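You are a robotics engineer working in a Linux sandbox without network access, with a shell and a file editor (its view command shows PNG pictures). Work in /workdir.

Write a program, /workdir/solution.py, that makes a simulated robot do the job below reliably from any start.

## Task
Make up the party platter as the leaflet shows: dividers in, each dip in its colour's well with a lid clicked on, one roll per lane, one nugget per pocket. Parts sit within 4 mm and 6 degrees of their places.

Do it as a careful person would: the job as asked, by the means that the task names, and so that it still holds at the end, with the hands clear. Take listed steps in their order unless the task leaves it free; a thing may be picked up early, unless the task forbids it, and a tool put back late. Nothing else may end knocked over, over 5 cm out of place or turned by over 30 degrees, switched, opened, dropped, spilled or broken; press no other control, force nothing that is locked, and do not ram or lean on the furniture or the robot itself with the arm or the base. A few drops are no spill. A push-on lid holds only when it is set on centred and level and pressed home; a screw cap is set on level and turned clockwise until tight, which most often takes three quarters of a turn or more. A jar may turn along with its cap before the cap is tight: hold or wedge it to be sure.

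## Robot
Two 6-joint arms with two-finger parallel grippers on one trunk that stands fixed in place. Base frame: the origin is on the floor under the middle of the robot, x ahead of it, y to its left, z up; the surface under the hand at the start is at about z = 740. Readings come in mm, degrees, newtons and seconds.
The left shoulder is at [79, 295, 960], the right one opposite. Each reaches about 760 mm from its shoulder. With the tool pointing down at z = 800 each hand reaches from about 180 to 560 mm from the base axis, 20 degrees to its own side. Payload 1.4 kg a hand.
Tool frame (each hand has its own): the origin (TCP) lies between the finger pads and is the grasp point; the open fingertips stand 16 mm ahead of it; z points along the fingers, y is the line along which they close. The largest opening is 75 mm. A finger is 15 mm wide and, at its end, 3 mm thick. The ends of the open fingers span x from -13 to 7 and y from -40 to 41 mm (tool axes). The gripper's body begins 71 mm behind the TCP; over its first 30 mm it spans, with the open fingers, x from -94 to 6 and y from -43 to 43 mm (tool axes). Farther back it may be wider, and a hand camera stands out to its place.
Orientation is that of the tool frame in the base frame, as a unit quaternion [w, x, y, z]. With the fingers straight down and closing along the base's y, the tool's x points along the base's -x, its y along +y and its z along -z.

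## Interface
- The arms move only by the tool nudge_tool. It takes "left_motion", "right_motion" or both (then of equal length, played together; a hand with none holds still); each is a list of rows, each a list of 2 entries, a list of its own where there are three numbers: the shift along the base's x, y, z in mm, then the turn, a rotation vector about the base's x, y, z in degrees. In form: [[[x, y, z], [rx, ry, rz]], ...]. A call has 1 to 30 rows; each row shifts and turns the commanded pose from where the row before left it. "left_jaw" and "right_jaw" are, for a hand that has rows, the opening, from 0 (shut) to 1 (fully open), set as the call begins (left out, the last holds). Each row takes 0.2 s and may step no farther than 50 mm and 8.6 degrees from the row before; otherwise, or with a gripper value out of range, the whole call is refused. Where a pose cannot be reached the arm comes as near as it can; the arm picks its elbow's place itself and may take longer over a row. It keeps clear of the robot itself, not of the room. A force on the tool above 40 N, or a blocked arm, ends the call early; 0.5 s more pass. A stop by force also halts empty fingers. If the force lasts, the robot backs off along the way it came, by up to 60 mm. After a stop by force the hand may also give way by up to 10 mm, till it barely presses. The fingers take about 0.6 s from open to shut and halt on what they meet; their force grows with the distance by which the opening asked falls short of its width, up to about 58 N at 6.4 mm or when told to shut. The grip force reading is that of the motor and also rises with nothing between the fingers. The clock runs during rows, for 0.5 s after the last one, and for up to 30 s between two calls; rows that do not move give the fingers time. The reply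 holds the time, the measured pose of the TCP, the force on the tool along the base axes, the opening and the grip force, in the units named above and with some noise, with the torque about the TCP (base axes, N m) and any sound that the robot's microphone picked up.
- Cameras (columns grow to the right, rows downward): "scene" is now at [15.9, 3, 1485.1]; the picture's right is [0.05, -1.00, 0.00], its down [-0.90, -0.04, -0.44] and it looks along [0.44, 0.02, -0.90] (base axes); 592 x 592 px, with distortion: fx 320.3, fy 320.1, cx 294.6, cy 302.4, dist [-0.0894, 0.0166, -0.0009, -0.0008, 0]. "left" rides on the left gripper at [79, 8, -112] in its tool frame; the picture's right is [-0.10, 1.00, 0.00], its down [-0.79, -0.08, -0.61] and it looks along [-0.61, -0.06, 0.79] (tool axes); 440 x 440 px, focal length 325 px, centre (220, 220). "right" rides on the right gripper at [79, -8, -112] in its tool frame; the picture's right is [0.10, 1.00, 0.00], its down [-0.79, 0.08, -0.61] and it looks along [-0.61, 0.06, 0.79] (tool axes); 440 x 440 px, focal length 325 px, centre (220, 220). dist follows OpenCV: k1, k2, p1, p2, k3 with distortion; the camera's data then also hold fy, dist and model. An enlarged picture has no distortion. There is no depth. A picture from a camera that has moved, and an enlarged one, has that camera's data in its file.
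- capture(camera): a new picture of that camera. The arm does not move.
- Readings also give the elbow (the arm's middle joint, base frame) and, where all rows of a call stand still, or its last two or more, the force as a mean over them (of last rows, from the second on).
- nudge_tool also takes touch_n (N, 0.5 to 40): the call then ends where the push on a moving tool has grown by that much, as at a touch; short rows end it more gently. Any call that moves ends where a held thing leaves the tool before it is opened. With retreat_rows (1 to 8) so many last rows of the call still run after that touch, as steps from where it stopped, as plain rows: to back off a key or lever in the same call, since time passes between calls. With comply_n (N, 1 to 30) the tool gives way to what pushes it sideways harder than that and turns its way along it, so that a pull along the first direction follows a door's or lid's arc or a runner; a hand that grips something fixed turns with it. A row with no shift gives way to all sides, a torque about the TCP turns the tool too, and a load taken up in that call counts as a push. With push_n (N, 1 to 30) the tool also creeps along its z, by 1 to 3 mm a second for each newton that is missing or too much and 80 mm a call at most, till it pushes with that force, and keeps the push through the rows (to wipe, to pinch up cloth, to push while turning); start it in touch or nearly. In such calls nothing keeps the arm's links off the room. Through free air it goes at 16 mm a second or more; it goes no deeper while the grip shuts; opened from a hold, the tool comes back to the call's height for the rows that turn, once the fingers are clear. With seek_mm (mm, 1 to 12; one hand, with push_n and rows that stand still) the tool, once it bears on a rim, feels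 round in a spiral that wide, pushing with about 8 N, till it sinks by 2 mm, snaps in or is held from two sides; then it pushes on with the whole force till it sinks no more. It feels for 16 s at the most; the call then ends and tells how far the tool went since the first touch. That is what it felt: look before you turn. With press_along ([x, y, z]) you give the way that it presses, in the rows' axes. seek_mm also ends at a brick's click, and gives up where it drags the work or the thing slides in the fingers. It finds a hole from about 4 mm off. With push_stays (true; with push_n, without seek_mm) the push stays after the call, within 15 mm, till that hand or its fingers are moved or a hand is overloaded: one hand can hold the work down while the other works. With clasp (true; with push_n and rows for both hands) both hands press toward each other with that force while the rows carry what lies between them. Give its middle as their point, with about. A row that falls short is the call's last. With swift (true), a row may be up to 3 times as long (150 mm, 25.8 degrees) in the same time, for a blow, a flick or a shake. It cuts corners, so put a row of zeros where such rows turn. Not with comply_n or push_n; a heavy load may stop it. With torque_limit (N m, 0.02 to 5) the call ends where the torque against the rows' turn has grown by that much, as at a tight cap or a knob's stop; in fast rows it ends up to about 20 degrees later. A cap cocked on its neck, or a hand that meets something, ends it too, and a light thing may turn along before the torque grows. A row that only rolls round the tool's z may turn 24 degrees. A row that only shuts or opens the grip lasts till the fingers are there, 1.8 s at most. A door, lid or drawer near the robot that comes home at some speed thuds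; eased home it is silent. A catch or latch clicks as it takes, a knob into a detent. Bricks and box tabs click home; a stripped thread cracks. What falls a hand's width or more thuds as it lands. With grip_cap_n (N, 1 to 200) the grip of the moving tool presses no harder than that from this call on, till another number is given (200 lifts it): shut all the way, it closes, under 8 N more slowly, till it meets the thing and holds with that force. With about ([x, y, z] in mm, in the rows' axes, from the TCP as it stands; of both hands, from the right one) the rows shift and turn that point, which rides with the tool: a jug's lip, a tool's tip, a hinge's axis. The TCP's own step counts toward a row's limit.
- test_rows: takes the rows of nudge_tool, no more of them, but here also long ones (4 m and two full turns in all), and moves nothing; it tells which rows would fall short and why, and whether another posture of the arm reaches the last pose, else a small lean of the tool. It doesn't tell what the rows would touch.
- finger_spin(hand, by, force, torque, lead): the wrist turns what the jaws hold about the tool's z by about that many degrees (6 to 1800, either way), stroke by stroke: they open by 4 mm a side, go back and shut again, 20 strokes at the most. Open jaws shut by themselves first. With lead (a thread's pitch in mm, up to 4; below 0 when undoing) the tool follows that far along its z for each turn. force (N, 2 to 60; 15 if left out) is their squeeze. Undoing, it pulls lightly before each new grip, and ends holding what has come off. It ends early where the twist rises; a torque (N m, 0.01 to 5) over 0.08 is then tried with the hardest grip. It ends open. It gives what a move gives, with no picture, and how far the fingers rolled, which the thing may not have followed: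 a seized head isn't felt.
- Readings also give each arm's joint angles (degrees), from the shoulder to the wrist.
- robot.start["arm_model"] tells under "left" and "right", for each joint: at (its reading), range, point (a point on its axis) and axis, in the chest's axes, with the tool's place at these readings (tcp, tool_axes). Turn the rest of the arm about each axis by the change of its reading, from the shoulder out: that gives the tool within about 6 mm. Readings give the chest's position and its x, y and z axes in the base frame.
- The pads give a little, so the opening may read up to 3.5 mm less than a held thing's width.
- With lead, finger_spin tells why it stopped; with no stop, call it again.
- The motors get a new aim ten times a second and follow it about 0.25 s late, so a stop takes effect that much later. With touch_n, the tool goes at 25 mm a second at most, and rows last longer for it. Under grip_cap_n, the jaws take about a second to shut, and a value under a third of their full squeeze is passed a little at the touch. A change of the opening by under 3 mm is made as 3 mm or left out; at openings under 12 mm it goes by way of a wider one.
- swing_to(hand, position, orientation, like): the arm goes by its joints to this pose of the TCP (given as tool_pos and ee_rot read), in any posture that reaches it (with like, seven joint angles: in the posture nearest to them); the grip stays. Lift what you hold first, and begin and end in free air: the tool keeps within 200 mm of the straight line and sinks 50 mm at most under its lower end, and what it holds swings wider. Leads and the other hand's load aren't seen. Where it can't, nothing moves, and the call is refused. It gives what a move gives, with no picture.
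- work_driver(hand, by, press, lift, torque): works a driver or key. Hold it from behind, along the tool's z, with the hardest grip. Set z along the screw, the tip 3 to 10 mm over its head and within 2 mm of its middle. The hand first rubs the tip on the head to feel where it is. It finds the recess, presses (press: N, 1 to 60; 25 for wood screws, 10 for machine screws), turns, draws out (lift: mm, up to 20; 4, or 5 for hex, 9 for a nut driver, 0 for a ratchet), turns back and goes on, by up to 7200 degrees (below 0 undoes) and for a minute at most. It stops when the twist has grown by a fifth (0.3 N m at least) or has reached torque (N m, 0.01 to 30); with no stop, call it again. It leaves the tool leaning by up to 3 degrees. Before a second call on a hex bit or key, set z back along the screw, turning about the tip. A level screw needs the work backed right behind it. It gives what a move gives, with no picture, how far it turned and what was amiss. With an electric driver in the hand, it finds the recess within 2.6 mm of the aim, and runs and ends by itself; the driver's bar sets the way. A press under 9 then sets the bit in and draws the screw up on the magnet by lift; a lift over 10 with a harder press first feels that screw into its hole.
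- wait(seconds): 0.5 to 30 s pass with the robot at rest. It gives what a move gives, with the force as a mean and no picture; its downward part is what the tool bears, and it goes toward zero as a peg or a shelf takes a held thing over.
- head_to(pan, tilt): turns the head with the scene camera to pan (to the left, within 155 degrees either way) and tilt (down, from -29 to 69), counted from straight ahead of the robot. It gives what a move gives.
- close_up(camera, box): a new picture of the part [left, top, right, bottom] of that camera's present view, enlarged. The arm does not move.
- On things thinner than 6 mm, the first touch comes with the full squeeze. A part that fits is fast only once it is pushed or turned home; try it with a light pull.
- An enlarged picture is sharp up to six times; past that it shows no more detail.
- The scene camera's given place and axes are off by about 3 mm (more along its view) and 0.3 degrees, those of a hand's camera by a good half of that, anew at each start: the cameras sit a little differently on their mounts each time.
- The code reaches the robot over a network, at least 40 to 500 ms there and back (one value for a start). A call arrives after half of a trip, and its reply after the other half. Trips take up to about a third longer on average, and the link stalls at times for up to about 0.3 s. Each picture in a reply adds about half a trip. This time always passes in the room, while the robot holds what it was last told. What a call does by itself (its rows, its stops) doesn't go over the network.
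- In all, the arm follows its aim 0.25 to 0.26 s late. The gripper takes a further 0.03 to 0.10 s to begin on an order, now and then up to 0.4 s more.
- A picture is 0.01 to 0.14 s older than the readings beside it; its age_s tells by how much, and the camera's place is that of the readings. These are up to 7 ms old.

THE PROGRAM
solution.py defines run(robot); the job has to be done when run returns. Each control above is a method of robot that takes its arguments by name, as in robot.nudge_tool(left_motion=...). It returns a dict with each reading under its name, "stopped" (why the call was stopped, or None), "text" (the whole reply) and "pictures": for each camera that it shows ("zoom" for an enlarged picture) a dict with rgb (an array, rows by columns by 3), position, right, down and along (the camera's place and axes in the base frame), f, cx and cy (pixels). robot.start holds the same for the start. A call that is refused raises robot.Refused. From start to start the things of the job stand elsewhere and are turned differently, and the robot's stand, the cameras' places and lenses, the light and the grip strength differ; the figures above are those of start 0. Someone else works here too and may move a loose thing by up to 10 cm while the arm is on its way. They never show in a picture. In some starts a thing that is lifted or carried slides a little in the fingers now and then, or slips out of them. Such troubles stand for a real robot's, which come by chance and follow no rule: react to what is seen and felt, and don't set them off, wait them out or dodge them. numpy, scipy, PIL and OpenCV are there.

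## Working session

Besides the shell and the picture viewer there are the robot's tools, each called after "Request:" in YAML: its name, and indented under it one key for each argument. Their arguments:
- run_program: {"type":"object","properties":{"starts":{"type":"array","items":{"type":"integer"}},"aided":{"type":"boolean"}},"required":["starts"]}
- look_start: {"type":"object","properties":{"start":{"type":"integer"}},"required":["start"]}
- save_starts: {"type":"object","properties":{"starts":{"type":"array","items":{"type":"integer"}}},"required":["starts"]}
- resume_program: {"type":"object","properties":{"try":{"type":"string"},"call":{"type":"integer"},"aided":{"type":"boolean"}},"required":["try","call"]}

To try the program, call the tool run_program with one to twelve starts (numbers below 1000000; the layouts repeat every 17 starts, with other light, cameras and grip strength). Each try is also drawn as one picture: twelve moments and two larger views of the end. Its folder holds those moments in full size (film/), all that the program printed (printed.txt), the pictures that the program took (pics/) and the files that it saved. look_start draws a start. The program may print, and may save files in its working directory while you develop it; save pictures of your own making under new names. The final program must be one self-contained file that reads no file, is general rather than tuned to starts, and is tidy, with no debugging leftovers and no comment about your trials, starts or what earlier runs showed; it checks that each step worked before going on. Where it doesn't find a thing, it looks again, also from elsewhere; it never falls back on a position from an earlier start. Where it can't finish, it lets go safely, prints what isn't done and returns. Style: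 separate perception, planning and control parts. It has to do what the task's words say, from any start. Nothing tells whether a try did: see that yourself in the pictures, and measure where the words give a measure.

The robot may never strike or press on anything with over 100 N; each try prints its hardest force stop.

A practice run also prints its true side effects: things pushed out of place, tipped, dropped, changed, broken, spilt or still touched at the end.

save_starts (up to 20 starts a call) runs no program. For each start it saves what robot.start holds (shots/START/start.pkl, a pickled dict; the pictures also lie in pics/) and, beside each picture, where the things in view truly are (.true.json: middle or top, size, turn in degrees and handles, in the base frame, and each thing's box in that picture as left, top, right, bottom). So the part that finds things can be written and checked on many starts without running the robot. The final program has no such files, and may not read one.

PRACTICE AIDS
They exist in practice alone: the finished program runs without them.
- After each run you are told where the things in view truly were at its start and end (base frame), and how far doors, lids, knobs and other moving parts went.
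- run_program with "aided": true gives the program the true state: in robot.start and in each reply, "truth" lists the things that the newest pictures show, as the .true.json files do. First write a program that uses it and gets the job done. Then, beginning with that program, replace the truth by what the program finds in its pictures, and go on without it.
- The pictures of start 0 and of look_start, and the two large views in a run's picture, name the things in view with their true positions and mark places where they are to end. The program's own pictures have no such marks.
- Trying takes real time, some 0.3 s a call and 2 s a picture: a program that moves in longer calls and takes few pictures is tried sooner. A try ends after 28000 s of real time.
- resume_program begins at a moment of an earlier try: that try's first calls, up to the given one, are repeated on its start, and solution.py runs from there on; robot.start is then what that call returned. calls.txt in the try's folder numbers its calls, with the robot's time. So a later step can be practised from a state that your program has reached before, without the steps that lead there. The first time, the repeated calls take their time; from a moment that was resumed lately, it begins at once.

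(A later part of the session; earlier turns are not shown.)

```bash
cd /workdir && ls && wc -l src/* && cat build.sh && cat src/60_table.py
```

```text
build.sh
dev
lib.py
mont.py
out.txt
pics
runs
shots
solution.py
src
start0
tmp
   142 src/10_geometry.py
   117 src/20_robot.py
   131 src/30_parts.py
   266 src/40_views.py
   159 src/50_platter.py
   214 src/55_sight.py
    54 src/57_furniture.py
   282 src/60_table.py
    44 src/65_cameras.py
   152 src/70_room.py
   296 src/75_moves.py
   145 src/80_arm.py
   296 src/85_handling.py
   214 src/90_job.py
  2512 total
#!/bin/bash
# build.sh -> lib.py (all of src) ; build.sh dev/x.py -> solution.py = lib + dev/dbg.py + x ; build.sh final -> solution.py = lib
cd /workdir; cat src/*.py > lib.py
if [ "$1" = final ]; then cp lib.py solution.py; elif [ -n "$1" ]; then cat lib.py dev/dbg.py "$@" > solution.py; fi
# ======================================================================================
# Perception: what is known of the table
# ======================================================================================

def within(pose, half, points):
    return outside_box(apply(inverse(pose), points), half) < 0


# For each kind: the least score of its outline in a search, and the least share of its edges that must be found.
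CONVINCING = {DIVIDER: (0.6, 0.7), CUP: (0.35, 0.45), LID: (0.35, 0.55), ROLL: (0.8, 0.6), NUGGET: (0.8, 0.78)}


def convincing(kind, fit, leniency=0.0):
    least = 0.85 if fallen(kind, fit.pose) else CONVINCING[kind][1]
    return fit.visible >= 16 and fit.share > least * (1 - leniency)


class Table:
    """The platter, the boards, the leaflet and every part that has been found."""
    MANY_POINTS = 30

    def __init__(self, calibration):
        self.calibration = calibration
        self.boards, self.leaflet, self.clips, self.parts = [], None, [], []
        self.false_leads = []      # where a part seemed to be, but a closer look did not find it
        self.places = [Place.at(kind, spot) for kind, spots in LEAFLET_STEPS for spot in spots]

    # ---- where things are

    @property
    def platter(self):
        return self.calibration.platter()

    def goal(self, place):
        return self.platter @ place.pose

    def on_platter(self, pose):
        return bool(within(self.platter, PLATTER_HALF, pose[:3, 3]))

    def on_table(self, pose):
        """The table's near edge runs just short of the boards."""
        return pose[0, 3] > min(board[0, 3] for board in self.boards) - BOARD_HALF[0] - 25

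    def parts_of(self, kind):
        return [part for part in self.parts if part.kind is kind]

    def places_of(self, kind):
        return [place for place in self.places if place.kind is kind]

    def ground(self, points):
        """The height of the table, a board or the platter at some points."""
        on_board = np.any([within(board, BOARD_HALF, points) for board in self.boards], 0)
        relief = platter_relief(apply(inverse(self.platter), points))
        return TABLE + np.where(relief > 0, relief, BOARD * on_board)

    def rings(self):
        return [apply(self.platter, circle(16) * RING_OUTER + (*well, RING_TOP)) for well in WELLS]

    def suits(self, part, place):
        if part.kind is CUP:
            return place is min(self.places_of(CUP), key=lambda well: abs(wrap(well.hue - part.hue)))
        return part.kind is place.kind

    def miss(self, part, place):
        """How far a part is from a place: in mm and in degrees."""
        off = inverse(self.goal(place)) @ part.pose
        turn = 0.0 if part.kind.round else abs(wrap(heading(off), 180))
        pitch = np.arcsin(min(abs(off[2, 0]), 1)) / DEG
        rise = max(off[2, 3] + abs(off[2, 0]) * DIVIDER.half[0] * (part.kind is DIVIDER), 0)
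        return float(np.hypot(norm(off[:2, 3]), rise)), float(np.hypot(turn, slant(off) if part.kind.round else pitch))

    def occupant(self, place):
        """The part that lies at a place, however badly."""
        near = [part for part in self.parts_of(place.kind) if self.miss(part, place)[0] < 19]
        return min(near, key=lambda part: self.miss(part, place)[0], default=None)

    def settled(self, part):
        return any(self.occupant(place) is part and self.suits(part, place) for place in self.places_of(part.kind))

    def blocker(self, place):
        """The part that lies at a place or reaches into it."""
        def intrudes(part):
            points = apply(inverse(self.goal(place)) @ part.pose, surface(-0.8 * part.kind.half, 0.8 * part.kind.half, 6))
            return (outside_box(points, place.kind.half, min(place.kind.half[:2])) < 0).any() and not self.settled(part)

        return self.occupant(place) or next(filter(intrudes, self.parts), None)

    def stacked(self, part, kind):
        """The lid on a cup, or the cup under a lid."""
        return next((other for other in self.parts_of(kind) if {kind, part.kind} == {CUP, LID}
                     and norm((other.centre - part.centre)[:2]) < 19), None)

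    def board_beside(self, kind, pose):
        """The side, 1 or -1, on which a roll on the table lies along a board's edge; else 0."""
        lines = np.array([[(x, y, 0) for x in range(-40, 41, 20)] for y in (-20, 0, 20)])
        right, under, left = self.ground(apply(frame(pose[:3, 3], rz(heading(pose))), lines)) - TABLE
        return 0 if kind is not ROLL or under.any() else int(np.median(left) == BOARD) - int(np.median(right) == BOARD)

    def resting(self, kind, pose):
        """The pose in which a part would lie still where it is, and the doubt about that."""
        level, side = frame(pose[:3, 3], rz(heading(pose))), self.board_beside(kind, pose)
        if side:
            return self.on_edge(kind, pose, side * ROLL_LEAN / 2)[0], spread([5, 5, 1], [1, 1, 9])
        for place in self.places_of(kind):
            way = self.goal(place)[:3, 3] - pose[:3, 3]
            if norm(way[:2]) < 15:
                height, tilt = {DIVIDER: (6, [1, 3]), LID: (2, [4, 4])}.get(kind, (0.7, [2, 2]))
                return shifted(level, UP * way[2]), spread([4, 4, height], [*tilt, 8])
        sole = apply(level, circle(72) * [*kind.sole, 0])
        heights = self.ground(sole)
        plane = linprog([0, 0, 1], A_ub=-np.c_[sole[:, :2] - pose[:2, 3], np.ones(72)], b_ub=-heights,
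                        bounds=[(-0.4, 0.4), (-0.4, 0.4), (None, None)]).x
        centre = np.r_[pose[:2, 3], plane[2] + kind.half[2]]
        firm = self.ground((sole + pose[:3, 3]) / 2).min() > heights.max() - 1
        height, tilt = (0.5, 25 / kind.half[0]) if firm else (1.5, 5.0)
        tipped = rot(np.arctan([plane[1], -plane[0], 0]) / DEG)
        return frame(centre, tipped @ level[:3, :3]), spread([5, 5, height], [tilt, tilt, 9])

    def propped(self, kind, pose, angle):
        """The same for a part that leans at some angle on a step beside it."""
        level = frame(pose[:3, 3], rz(heading(pose)))
        around = circle(72) * (kind.half + 9) @ level[:3, :3].T
        heights = self.ground(pose[:3, 3] + around)
        R = rot(np.cross(unit((heights - heights.mean()) @ around), UP) * angle) @ level[:3, :3]
        return frame((*pose[:2, 3], heights.min() - (kind.hull @ R[2]).min()), R), spread([5, 5, 1.5], [6, 6, 9])

    def on_edge(self, kind, pose, angle):
        """The same for a part that has rolled onto its long edge or its side."""
        R = rz(heading(pose)) @ rx(angle)
        return frame((*pose[:2, 3], self.ground(pose[:3, 3]) - (kind.hull @ R[2]).min()), R), spread([5, 5, 1.5], [8, 8, 9])

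    # ---- the platter in a picture

    def sight(self, view):
        """Finds the platter in a view near where it is expected, and calibrates on it."""
        mask = view.covered.copy()
        for part in self.parts:
            view.cover(mask, part.corners, 1.5)
        expected, doubt = self.platter, self.calibration.doubt(view)
        wide = np.trace(doubt[:2, :2]) > 3 ** 2
        start = align_rings(view, expected) if wide and view.camera != "scene" else None
        fit = fit_platter(view, expected, doubt, mask, start, wide)
        if fit.share < 0.85 and not wide:
            looser = doubt + spread([4, 4, 0], [0, 0, 1])
            nudged = max((fit_platter(view, expected, looser, mask, shifted(expected, shift))
                          for shift in combinations((-5, 0, 5), (-5, 0, 5), [0]).T), key=lambda fit: fit.matched)
            if nudged.matched > 1.2 * fit.matched and nudged.share > 0.7 and nudged.visible >= self.MANY_POINTS:
                self.calibration.loosen_platter(4, 1)
                fit, doubt = nudged, looser
        if fit.visible < self.MANY_POINTS or fit.share < 0.55:
            return False
        self.calibration.update(view, expected, doubt, fit)
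        self.carry_along(expected)
        return True

    def sight_all(self, views):
        """Those of some views that show the platter, all placed to suit what they tell together."""
        found = [(view, inverse(self.platter) @ view.pose) for view in views if self.sight(view)]
        for view, relative in found:
            view.pose = self.platter @ relative
        return [view for view, _ in found]

    def carry_along(self, old_platter):
        for part in self.parts:
            if within(old_platter, PLATTER_HALF, part.centre):
                part.pose = self.platter @ inverse(old_platter) @ part.pose

    def read_ring_colours(self, view):
        for place in self.places_of(CUP):
            ring = circle(24) * (RING_INNER + RING_OUTER) / 2 + (*place.pose[:2, 3], RING_TOP)
            place.hue = hue_at(view, apply(self.platter, ring))

    # ---- the parts in a picture

    def hiding(self, view, part):
        """The mask of what hides a part or looks like it."""
        lifted = part.corners[:, 2].min() > TABLE + RIM_TOP + 10
        mask, kind = (view.covered_by_robot if lifted else view.covered).copy(), part.kind
        for other in self.parts:
            nearer = view.local(other.centre)[2] < view.local(part.centre)[2] and other.corners[:, 2].max() > part.centre[2]
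            alike = other.kind is kind or kind.food and (other.kind.food or other.kind is CUP)
            if other is not part and (alike or nearer) and other is not self.stacked(part, other.kind):
                view.cover(mask, other.corners, 1.5)
        for side in (-1, 1) if kind is DIVIDER else ():
            view.cover(mask, apply(self.platter, box((-3.2, -170, 0), (0, 170, RIM_TOP)) * [side, 1, 1] + [side * 125, 0, 0]))
        for ring in self.rings() if kind.food else ():
            view.cover(mask, ring)
        return mask

    def locate(self, part, views, reach=6.0, likely=None):
        """Fits a part that lies at rest near its known pose; a likely pose stands if it fits nearly as well."""
        masks = [(view, self.hiding(view, part)) for view in views]

        def fit_lying(lie, *how, shape=part.kind):
            fits = []
            for turn in range(0, 360, 180 if shape is NUGGET else 30 if lie == self.on_edge else 360):
                first = fit_part(shape, masks, *lie(part.kind, turned(part.pose, turn), *how), reach=reach)
                fits.append(fit_part(shape, masks, *lie(part.kind, first.pose, *how), first.pose, reach / 2))
            return max(fits, key=lambda fit: fit.share)

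        best = fit_lying(self.resting)
        if part.kind is NUGGET and best.visible and best.share < 0.85 and not self.on_platter(part.pose):
            for lie, angle in ((self.propped, 14), (self.propped, 32), (self.on_edge, 60), (self.on_edge, -60)):
                fit = fit_lying(lie, angle)
                if fit.share > best.share + 0.08 and slant(fit.pose) > (8 if lie == self.propped else ON_EDGE):
                    best = fit
        if fallen(part.kind, part.pose):
            standing, fit = fit_lying(self.resting, shape=SAUCE), fit_lying(self.on_edge, CUP_ON_SIDE, shape=SAUCE)
            if fit.share > max(best.share, standing.share * (slant(standing.pose) < 30)) and fallen(CUP, fit.pose):
                return fit
        if likely is None:
            return best
        kept = fit_part(part.kind, masks, likely, spread([0.7, 0.7, 0.5], [0.7, 0.7, 1.5]), reach=2.5)
        return kept if kept.matched > 0.9 * best.matched else best

    def review(self, views, parts):
        """Looks at known parts again; gives those that are plainly not where they were.

        A hand's camera sees them at a slant, so small changes count only in the scene camera's views.
        """
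        gone = []
        for part in parts:
            fits = [self.locate(part, [view], likely=part.pose) for view in views
                    if view.clear(view.project(part.corners)).any() and not self.stacked(part, LID)]
            good = [fit for fit in fits if convincing(part.kind, fit, 0.2)]
            if good:
                pose = max(good, key=lambda fit: fit.matched).pose
                if views[0].camera == "scene" or norm(pose[:3, 3] - part.centre) > 3:
                    part.pose = pose
            elif any(fit.visible >= self.MANY_POINTS for fit in fits):
                gone.append(part)
        return gone

    def forget(self, parts):
        self.parts = [part for part in self.parts if part not in parts]

    def around(self, part, distance):
        return [other for other in self.parts if other is not part and norm(other.centre - part.centre) < distance]

    def missing(self):
        return [kind for kind, _ in LEAFLET_STEPS if len(self.parts_of(kind)) < kind.count]

    def search(self, kind, views, leniency=0.0):
        """Adds the parts of a kind that some views show and that are not yet known."""
        alike = [other.corners for other in self.parts if other.kind is kind or other.kind.food and kind.food]
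        self.adopt(kind, [(*guess, view) for view in views for guess in search_parts(view, kind, view.without(alike))], leniency)

    def search_fallen(self, views):
        """The same for cups that have fallen over: any patch of colour that nothing else accounts for may be one."""
        coloured = [part.corners for part in self.parts if part.kind is not LID] + self.rings()
        self.adopt(CUP, [(*guess, view) for view in views for guess in search_patches(view, view.without(coloured))])

    def adopt(self, kind, guesses, leniency=0.0):
        """Adds the parts that bear a closer look. Each guess is a score, a pose and the view that it comes from."""
        def rank(guess):
            return 0.15 * sum(norm(lead - guess[1][:3, 3]) < 25 for lead in self.false_leads) - guess[0]

        for score, pose, view in sorted(guesses, key=rank):
            if score > CONVINCING[kind][0] * (1 - leniency) and self.on_table(pose) and kind in self.missing():
                drop = self.resting(kind, pose)[0][2, 3] - pose[2, 3]
                part = Part(kind, shifted(pose, (pose[:3, 3] - view.eye) * drop / (pose[2, 3] - view.eye[2])))
                if not self.taken(part) and self.examine(part, view, leniency) and not self.taken(part):
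                    self.parts.append(part)

    def examine(self, part, view, leniency):
        """Fits a part to a view near a guess; tells whether it is truly there."""
        fit = self.locate(part, [view], 9)
        if part.kind is CUP and fit.share < 0.56:
            lying = self.locate(Part(CUP, part.pose @ frame(R=rx(CUP_ON_SIDE))), [view], 9)
            if lying.visible > 1.5 * self.MANY_POINTS and convincing(CUP, lying, leniency / 2):
                fit = lying
        part.pose, part.hue = fit.pose, hue_at(view, apply(fit.pose, lathe((8, SAUCE_LEVEL), (18, SAUCE_LEVEL))))
        if part.kind is CUP and self.on_platter(fit.pose) and not fallen(CUP, fit.pose) and hollow(view, fit.pose):
            return False
        return fit.visible >= self.MANY_POINTS and convincing(part.kind, fit, leniency)

    def taken(self, part):
        """Whether what was found at a pose is already accounted for."""
        rivals = [other for other in self.parts if not (part.kind is LID and other.kind is CUP)]
        return any(within(other.pose, other.kind.half + 4, part.centre) for other in rivals)
```

```bash
cd /workdir && cat src/90_job.py && cat src/55_sight.py
```

```text
# ======================================================================================
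# The job
# ======================================================================================

class Job:
    ALLOWED = np.array([4.0, 6.0])     # mm and degrees off a place
    TRIES_PER_PLACE = 6

    def __init__(self, robot):
        self.calibration = Calibration()
        self.table = Table(self.calibration)
        self.arms = {hand: Arm(robot, hand, self.calibration) for hand in SIDE}
        self.cameras = Cameras(robot, self.arms, self.table)
        self.hands = Hands(self.arms, self.table, self.cameras)
        self.steps_behind, self.setbacks, self.patience = set(), 0, 30

    # ---- looking

    def find_platter(self):
        """Gives a close view of the platter, after searching the whole table for it if need be."""
        view = self.cameras.platter()
        if self.table.sight(view):
            return view
        old = self.table.platter
        self.calibration.loosen_platter(10, 3, search_platter(self.cameras.overview()))
        self.table.carry_along(old)
        view = self.cameras.platter()
        if not self.table.sight(view):
            raise Setback("the platter is not to be seen")
        return view

    def survey(self):
        """Brings the knowledge of the table up to date, from the scene camera."""
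        table = self.table
        for arm in self.arms.values():
            self.hands.park(arm)
        held = self.hands.load and self.hands.load.move.part
        if held:
            held.pose = self.arms[self.hands.load.move.hand].pose @ self.hands.load.held
        views = [self.find_platter(), *self.cameras.sides()]
        table.forget(table.review(views, [part for part in table.parts if part is not held]))
        for kind in table.missing():
            table.search(kind, views)
        return views

    def search_closely(self, views):
        """Looks for missing parts with the hands' cameras, first where the scene camera sees least."""
        table = self.table
        spots = [(x, board[1, 3] + y) for x in (195, 640, 420) for y in (70, -70) for board in table.boards]
        for x, y in spots + [(x, table.platter[1, 3]) for x in (195, 400)]:
            left = y > table.platter[1, 3]
            if any(kind.food == left for kind in table.missing()) or table.missing() and x == 420:
                arm = self.arms["left" if left else "right"]
                view = self.hands.look_at(arm, np.array([x, y, TABLE + 15]), 0, -30 if x < 300 else 0)
                views += [view] * bool(view)
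                for kind in table.missing():
                    table.search(kind, views[-1:])
        if CUP in table.missing():
            table.search_fallen(views)
        for kind in table.missing():
            table.search(kind, views, leniency=0.3)

    def calibrate(self, arm):
        """Learns an arm's errors from views of the platter; they count only if it stayed in place."""
        for _ in range(3):
            before = copy.deepcopy(vars(self.calibration))
            centre = self.table.platter[:3, 3] + UP * 10
            bearing = np.arctan2(*(centre - shoulder(arm.hand))[1::-1]) / DEG
            views = (self.hands.look_at(arm, centre, bearing + yaw * SIDE[arm.hand], tilt, distance)
                     for yaw, tilt, distance in ((0, 0, 300), (55, 10, 250), (-50, 0, 300), (-10, -20, 300)))
            sights = sum(bool(view) and self.table.sight(view) for view in views)
            self.hands.park(arm)
            if self.table.sight(self.cameras.platter()) and sights >= 3:
                return
            vars(self.calibration).update(before)
            self.survey()
        raise Setback(f"the {arm.hand} camera does not find the platter")

    def get_ready(self):
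        table = self.table
        for arm in self.arms.values():
            arm.follow(np.linspace(arm.joints, PARKED, 12)[1:], 35, FULL_GAP)
        overview = self.cameras.overview()
        self.calibration.loosen_platter(10, 3, search_platter(overview))
        table.read_ring_colours(self.find_platter())
        table.boards, table.leaflet = search_furniture(overview, table.platter)
        for arm in self.arms.values():
            self.calibrate(arm)
        table.boards, table.leaflet = search_furniture(self.cameras.overview(), table.platter)
        table.boards = [BOARD_PATTERN.refine(view, board) for view, board in zip(self.cameras.sides(), table.boards)]
        self.search_closely(self.survey())
        table.clips = [table.resting(DIVIDER, divider.pose)[0] for divider in table.parts_of(DIVIDER)]

    # ---- doing

    def in_place(self, place, leniency=1.0):
        """Whether a place holds its part: with a good margin at no leniency, just within the allowance at full."""
        part = self.table.occupant(place)
        limits = place.kind.near_enough + leniency * np.maximum(self.ALLOWED - place.kind.near_enough, 0)
        return bool(part) and self.table.suits(part, place) and all(self.table.miss(part, place) < limits)

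    def seated(self, place):
        """Less margin will do after some tries, and once the job has gone on to a later step."""
        leniency = max(ramp(place.tries, 2, 5), 0.7 * (place.kind in self.steps_behind))
        return self.in_place(place, leniency) and not place.balked

    def done(self, place):
        return place.clicked if place.kind is LID else self.seated(place)

    def open_places(self, kind):
        places = self.table.places_of(kind)
        if kind is LID:
            places = [place for place, well in zip(places, self.table.places_of(CUP)) if self.in_place(well)]
        return [place for place in places if not self.done(place) and place.tries < self.TRIES_PER_PLACE]

    def advance(self, places):
        """Does one thing toward filling some places; tells whether there was any."""
        place, planner = places[0], Planner(self.table, self.setbacks)
        if place.kind is LID and self.seated(place):
            lid = self.table.occupant(place)
            place.clicked = self.hands.press(lid, *planner.press(lid))
            place.balked = not place.clicked
            return True
        move = planner.next_move([place for place in places if not self.seated(place)])
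        if not move:
            return False
        if self.hands.approach(move, 0.2 + 0.2 * ramp(self.setbacks, 2, 6)) and Planner(self.table).still_possible(move):
            self.carry_out(move)
        else:
            self.setbacks += 0.5
        return True

    def carry_out(self, move):
        if not move.width:
            self.hands.rake(move)
            self.search_closely(self.survey())
        elif move.place and self.seated(move.place) and not move.part.kind.food:
            move.place.tries += 1
        else:
            self.hands.take(move)
            if move.place:
                move.place.tries += 1
                move.place.balked = False
            self.deliver(move, move.goal)

    def deliver(self, move, goal):
        """Puts the load down; a lid may go home with that already."""
        self.hands.put(goal)
        if move.place and move.part.kind is LID:
            move.place.clicked = self.arms[move.hand].clicked
        self.hands.check_put(move)

    def recover(self, setback):
        print("Trying anew:", setback)
        self.setbacks += 1
        self.hands.check_load()
        views = self.survey()
        if self.hands.load:
            self.unload(self.hands.load)
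        else:
            self.search_closely(views)

    def unload(self, load):
        """Takes a load on to its place if it can still get there, or else back."""
        move = load.move
        goal = move.goal if load.goal is None else self.table.platter @ load.goal
        load.attempts += 1
        self.deliver(move, goal if load.attempts < 3 and Planner(self.table).still_reachable(move, goal) else load.origin)

    def do_step(self, kind):
        """Works on the places of one kind until all are filled, or it runs out of tries or of moves."""
        self.setbacks, setback, idle = 0, None, 0
        for _ in range(6 * kind.count + 8):
            try:
                if setback:
                    self.recover(setback)
                elif not self.open_places(kind):
                    self.survey()
                places, setback = self.open_places(kind), None
                if not places or idle == 3:
                    return
                if not self.advance(places):
                    idle += 1
                    raise Setback(f"no {kind.name} is found that can be put in")
            except Setback as error:
                setback, self.patience = error, self.patience - 1
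                if not self.patience:
                    raise

    def work(self):
        self.get_ready()
        for _ in range(3):
            for kind, _ in LEAFLET_STEPS:
                if self.open_places(kind):
                    self.do_step(kind)
                self.steps_behind.add(kind)

    def report(self):
        undone = [place for place in self.table.places
                  if not (self.done(place) or place.kind is not LID and self.in_place(place))]
        for place in undone:
            print(f"Not done: {place.kind.name} {self.table.places_of(place.kind).index(place) + 1}")
        if not undone:
            print("The platter is made up.")


def run(robot):
    job = Job(robot)
    try:
        job.work()
    except Setback as setback:
        print("Giving up:", setback)
    job.hands.leave()
    job.report()
# ======================================================================================
# Perception: the parts, the boards and the leaflet
# ======================================================================================

def hue(view):
    return wrap(cv2.cvtColor(smooth(view.rgb, 0.8), cv2.COLOR_RGB2HSV)[..., 0] - 20) + 20


def golden(view):
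    return ramp(view.layer(hue), 14, 20) * ramp(view.layer(hue), 43, 38)


def crust(view):
    return ramp(view.layer(colourfulness), 0.36, 0.48) * golden(view)


def sauce(view):
    return ramp(view.layer(colourfulness), 0.32, 0.46) * (1 - golden(view)) * (view.layer(hue) < 75)


def tint(view):
    """Colourfulness, with more weight on purple, which shows only faintly through a cup's wall."""
    rgb = smooth(view.rgb, 0.8)
    return view.layer(colourfulness) + np.maximum(rgb[..., 2] - rgb[..., 1], 0) / (rgb.max(2) + 25)


def browning(view):
    rgb = smooth(view.rgb, 0.8)
    return (rgb[..., 0] - rgb[..., 2]) / (rgb.max(2) + 12)


def greenness(view):
    rgb = smooth(view.rgb, 0.7)
    return rgb[..., 1] - np.maximum(rgb[..., 0], rgb[..., 2])


def bright_green(view):
    """Brightest on a divider's top edge; its faces are darker, or mirror what is near."""
    return np.maximum(view.layer(greenness), 0) * smooth(view.rgb[..., 1], 0.7) / 150


def green(view):
    """Even all over a divider, so that it falls off at its outline."""
    return ramp(view.layer(greenness) / (smooth(view.rgb[..., 1], 0.7) + 25), 0.03, 0.2)


def whiteness(view):
    return np.log(smooth(view.rgb.min(2), 0.6) + 20)


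def hue_at(view, points):
    """The hue of the colourful ones among some points."""
    uv = view.project(points)[None]
    weight = sample(view.layer(colourfulness), uv)[0] ** 4 * view.clear(uv[0]) + 1e-9
    at = np.clip(uv[0], 0, np.array(view.covered.shape[::-1]) - 1).astype(int)
    return float(np.angle(weight @ np.exp(1j * DEG * view.layer(hue)[at[:, 1], at[:, 0]])) / DEG)


def ring_edges(view, pose, radius, z, side, layer, least):
    ring = circle(60)
    points, outward = apply(pose, ring * radius + UP * z), ring @ pose[:3, :3].T
    return Edges(points, across(view, points, np.cross(pose[:3, 2], outward), outward * side), layer, least)


def divider_edges(view, pose):
    """The stripe of the top edge, and the outline of the ends: upright from the side, else a corner."""
    (length, width, height), (along, sideways, upward) = DIVIDER_RIDGE, pose[:3, :3].T
    ridge = apply(pose, np.linspace((4 - length, 0, height), (length - 4, 0, height), 40))
    m = across(view, ridge, along, sideways)
    stripe = width * (m @ sideways) * view.focal[0] / np.maximum(view.local(ridge)[:, 2], 20)
    edges, eye = [Edges(ridge, m, bright_green, 2, stripe, swells=False)], apply(inverse(pose), view.eye)
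    for x in (-length, length):
        near = -1 if eye[0] / x > 1 else 1
        if abs(eye[1]) > 0.4 * eye[2]:
            tangent, end = upward, [(x, near * width * np.sign(eye[1]), z) for z in (-4.5, -1.5, 1.5, 4.5)]
        else:
            tangent, end = sideways, [(x, y, height if near > 0 else -DIVIDER.half[2]) for y in (-0.5, 0.5)]
        end = apply(pose, end)
        edges.append(Edges(end, across(view, end, tangent, along * x), green, 0.1, weight=2.0, farther=2.0))
    return edges


def cup_edges(view, pose):
    """The border of the sauce or of the lip in front of it, the pale lip's outline, and a lifted cup's foot."""
    border, lip = (ring_edges(view, pose, radius, z, 1, colourfulness, 0.04)
                   for radius, z in ((SAUCE_RADIUS, SAUCE_LEVEL), (CUP_LIP[0], CUP.half[2])))
    hidden = ((border.points - lip.points) * lip.outward).sum(1) > 0
    border.points[hidden] = lip.points[hidden]
    edges = [border, replace(ring_edges(view, pose, CUP_LIP[1], CUP.half[2], 1, whiteness, 0.08), sure=False)]
    if pose[2, 3] > TABLE + 2 * RIM_TOP:
        points, outward = silhouette(view, apply(pose, CUP.hull), 1.5)
        low = apply(inverse(pose), points)[:, 2] < 4
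        edges.append(Edges(points[low], outward[low], redness_of_light, 10, sure=False))
    return edges


def sauce_edges(view, pose):
    """The outline of the sauce behind a cup's clear wall, and the border of a bottom that mirrors something pale."""
    body, ring, axis = apply(pose, SAUCE.outline), circle(60) @ pose[:3, :3].T, pose[:3, 2]
    toward = unit(view.eye - body[:60])
    near = ((ring * toward).sum(1) > 0.2) & (toward @ axis < -0.1)
    foot = body[:60][near]
    return [Edges(*silhouette(view, body, 2.0), tint, 0.04),
            Edges(foot, across(view, foot, np.cross(axis, ring[near]), -axis), tint, 0.08, sure=False)]


def hollow(view, pose):
    """Whether a dark hole shows where a cup's sauce should be, as in the ring of an empty well."""
    uv = view.project(apply(pose, lathe(*((radius, SAUCE_LEVEL - 2) for radius in (5, 11, 17)))))
    colour, brightness = (sample(image, uv[None])[0] for image in (view.layer(colourfulness), view.rgb.max(2)))
    dark = (colour < 0.25) & (brightness < brightness[colour.argmax()]) | (colour.max() < 0.25) & (brightness < 150)
    return (dark & view.clear(uv)).mean() > 0.15


def part_edges(view, kind, pose):
    if kind is DIVIDER:
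        return divider_edges(view, pose)
    if kind is LID:
        return [ring_edges(view, pose, radius, LID.half[2], side, whiteness, 0.03)
                for radius, side in ((LID.half[0], 1), (LID_INNER, -1))]
    if kind is CUP and unit(view.eye - pose[:3, 3]) @ pose[:3, 2] > 0.1:
        return cup_edges(view, pose)
    if kind in (CUP, SAUCE):
        return sauce_edges(view, pose)
    return [Edges(*silhouette(view, apply(pose, kind.outline), 2.0), browning, 0.04)]


# How far a part may lie from where it is expected in the hand, along the tool's axes.
IN_HAND = {DIVIDER: spread([3, 1, 1.5], [1, 2, 1]), CUP: spread([3, 1.5, 1.5], [2, 4, 2]), LID: spread([3, 1.5, 1], [2, 3, 2]),
           ROLL: spread([4, 1.5, 1.5], [1.2, 1.2, 3]), NUGGET: spread([4, 2, 1.5], [4, 4, 8])}


def squashed(kind, direction, amount):
    """A soft kind as it looks in the fingers: squeezed along a direction, and a little longer."""
    across_grip = kind.outline @ direction
    share = amount / np.ptp(across_grip)
    return replace(kind, outline=(kind.outline - np.outer(across_grip, direction) * share) * [1.035, 1, 1])


def divider_slide(views, pose):
    """How far along its length a divider seems to lie from a pose that is right in all else."""
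    along, slides = np.arange(-220, 221, 4), np.arange(-100, 101, 4)
    points, votes = apply(pose, np.outer(along, [1, 0, 0]) + UP * 8), np.zeros(len(along))
    for view, covered in views:
        uv = view.project(points)
        votes += (sample(view.layer(green), uv[None])[0] - 0.5) * (view.clear(uv, covered) & (view.local(points)[:, 2] > 20))
    return slides[np.argmax((abs(along - slides[:, None]) <= DIVIDER.half[0]) @ votes - abs(slides) / 40)]


def fit_part(kind, views, expected, doubt, start=None, reach=5.0):
    """views: pairs of a view and the mask of what hides the part in it."""
    noise, swell = (0.8, 0.7) if kind.food else (0.45, 2.0 if kind is DIVIDER else 1e-3)
    reaches = np.geomspace(reach, 2.5 * noise, 4)

    def edges_at(pose):
        return [(view, edges, covered) for view, covered in views for edges in part_edges(view, kind, pose)]

    fit = fit_pose(edges_at, expected, doubt, reaches, noise, start, swell)
    if kind is DIVIDER and abs(slide := divider_slide(views, fit.pose)) > 6:
        start = shifted(fit.pose, slide * fit.pose[:3, 0])
        along = start[:3, 0] * ((start - expected)[:3, 3] @ start[:3, 0])
        slid = fit_pose(edges_at, shifted(expected, along), doubt, reaches, noise, start, swell)
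        return max(fit, slid, key=lambda fit: fit.share)
    return fit


def table_grid(z, step):
    return ground_grid((130, -680), (860, 680), z, step)


def search_dividers(view, covered):
    grid = table_grid(TABLE + BOARD + DIVIDER.half[2], 2)
    top, seen = view.flatten(view.layer(greenness) / (view.rgb[..., 1] + 25), grid, covered)
    count, labels = cv2.connectedComponents(((top > 0.08) & seen).astype(np.uint8))
    found = []
    for points in (grid[labels == k] for k in range(1, count)):
        if len(points) > 120:
            spreads, axes = np.linalg.eigh(np.cov(points[:, :2].T))
            length = np.sqrt(3 * spreads[1]) / DIVIDER.half[0]
            yaw = wrap(np.arctan2(axes[1, 1], axes[0, 1]) / DEG, 180)
            found.append((min(length, 1 / length), frame(points.mean(0), rz(yaw))))
    return found


def search_patches(view, covered):
    """Patches of any colour and of about a cup's size, each with a score."""
    def bands(points):
        radius = np.linalg.norm(points, axis=-1)
        return radius < 15, abs(radius - 33) < 3

    image = ramp(view.layer(tint), 0.25, 0.45)
    return search_shape(view, image, table_grid(TABLE + CUP.half[0], 2), bands, 36, [0], 3, 40, covered)


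def search_parts(view, kind, covered):
    """Rough poses at which parts of a kind may lie, each with a score up to about one."""
    def bands(points):
        radius = np.linalg.norm(points, axis=-1)
        if kind is LID:
            off = abs(radius - (LID.half[0] + LID_INNER) / 2)
            return off < 1.3, (off > 2.5) & (off < 5)
        outside = radius - SAUCE_RADIUS if kind is CUP else outside_box(points, kind.half, 6 if kind is ROLL else 15)
        return outside < -2, (outside > 3) & (outside < 9)

    if kind is DIVIDER:
        return search_dividers(view, covered)
    image, level, step = {LID: (4 * view.layer(whiteness), LID.half[2], 1), CUP: (1.4 * view.layer(sauce), SAUCE_LEVEL, 2)
                          }.get(kind, (view.layer(crust), 0, 2))
    yaws = [0] if kind.round else np.arange(0, 180, 6 if kind is ROLL else 15)
    grid = table_grid(TABLE + BOARD + kind.half[2] + level, step)
    found = search_shape(view, image, grid, bands, kind.half[0] + 10, yaws, kind.count + 6, 1.7 * kind.half[1], covered)
    return [(score, shifted(pose, -UP * level)) for score, pose in found]
```

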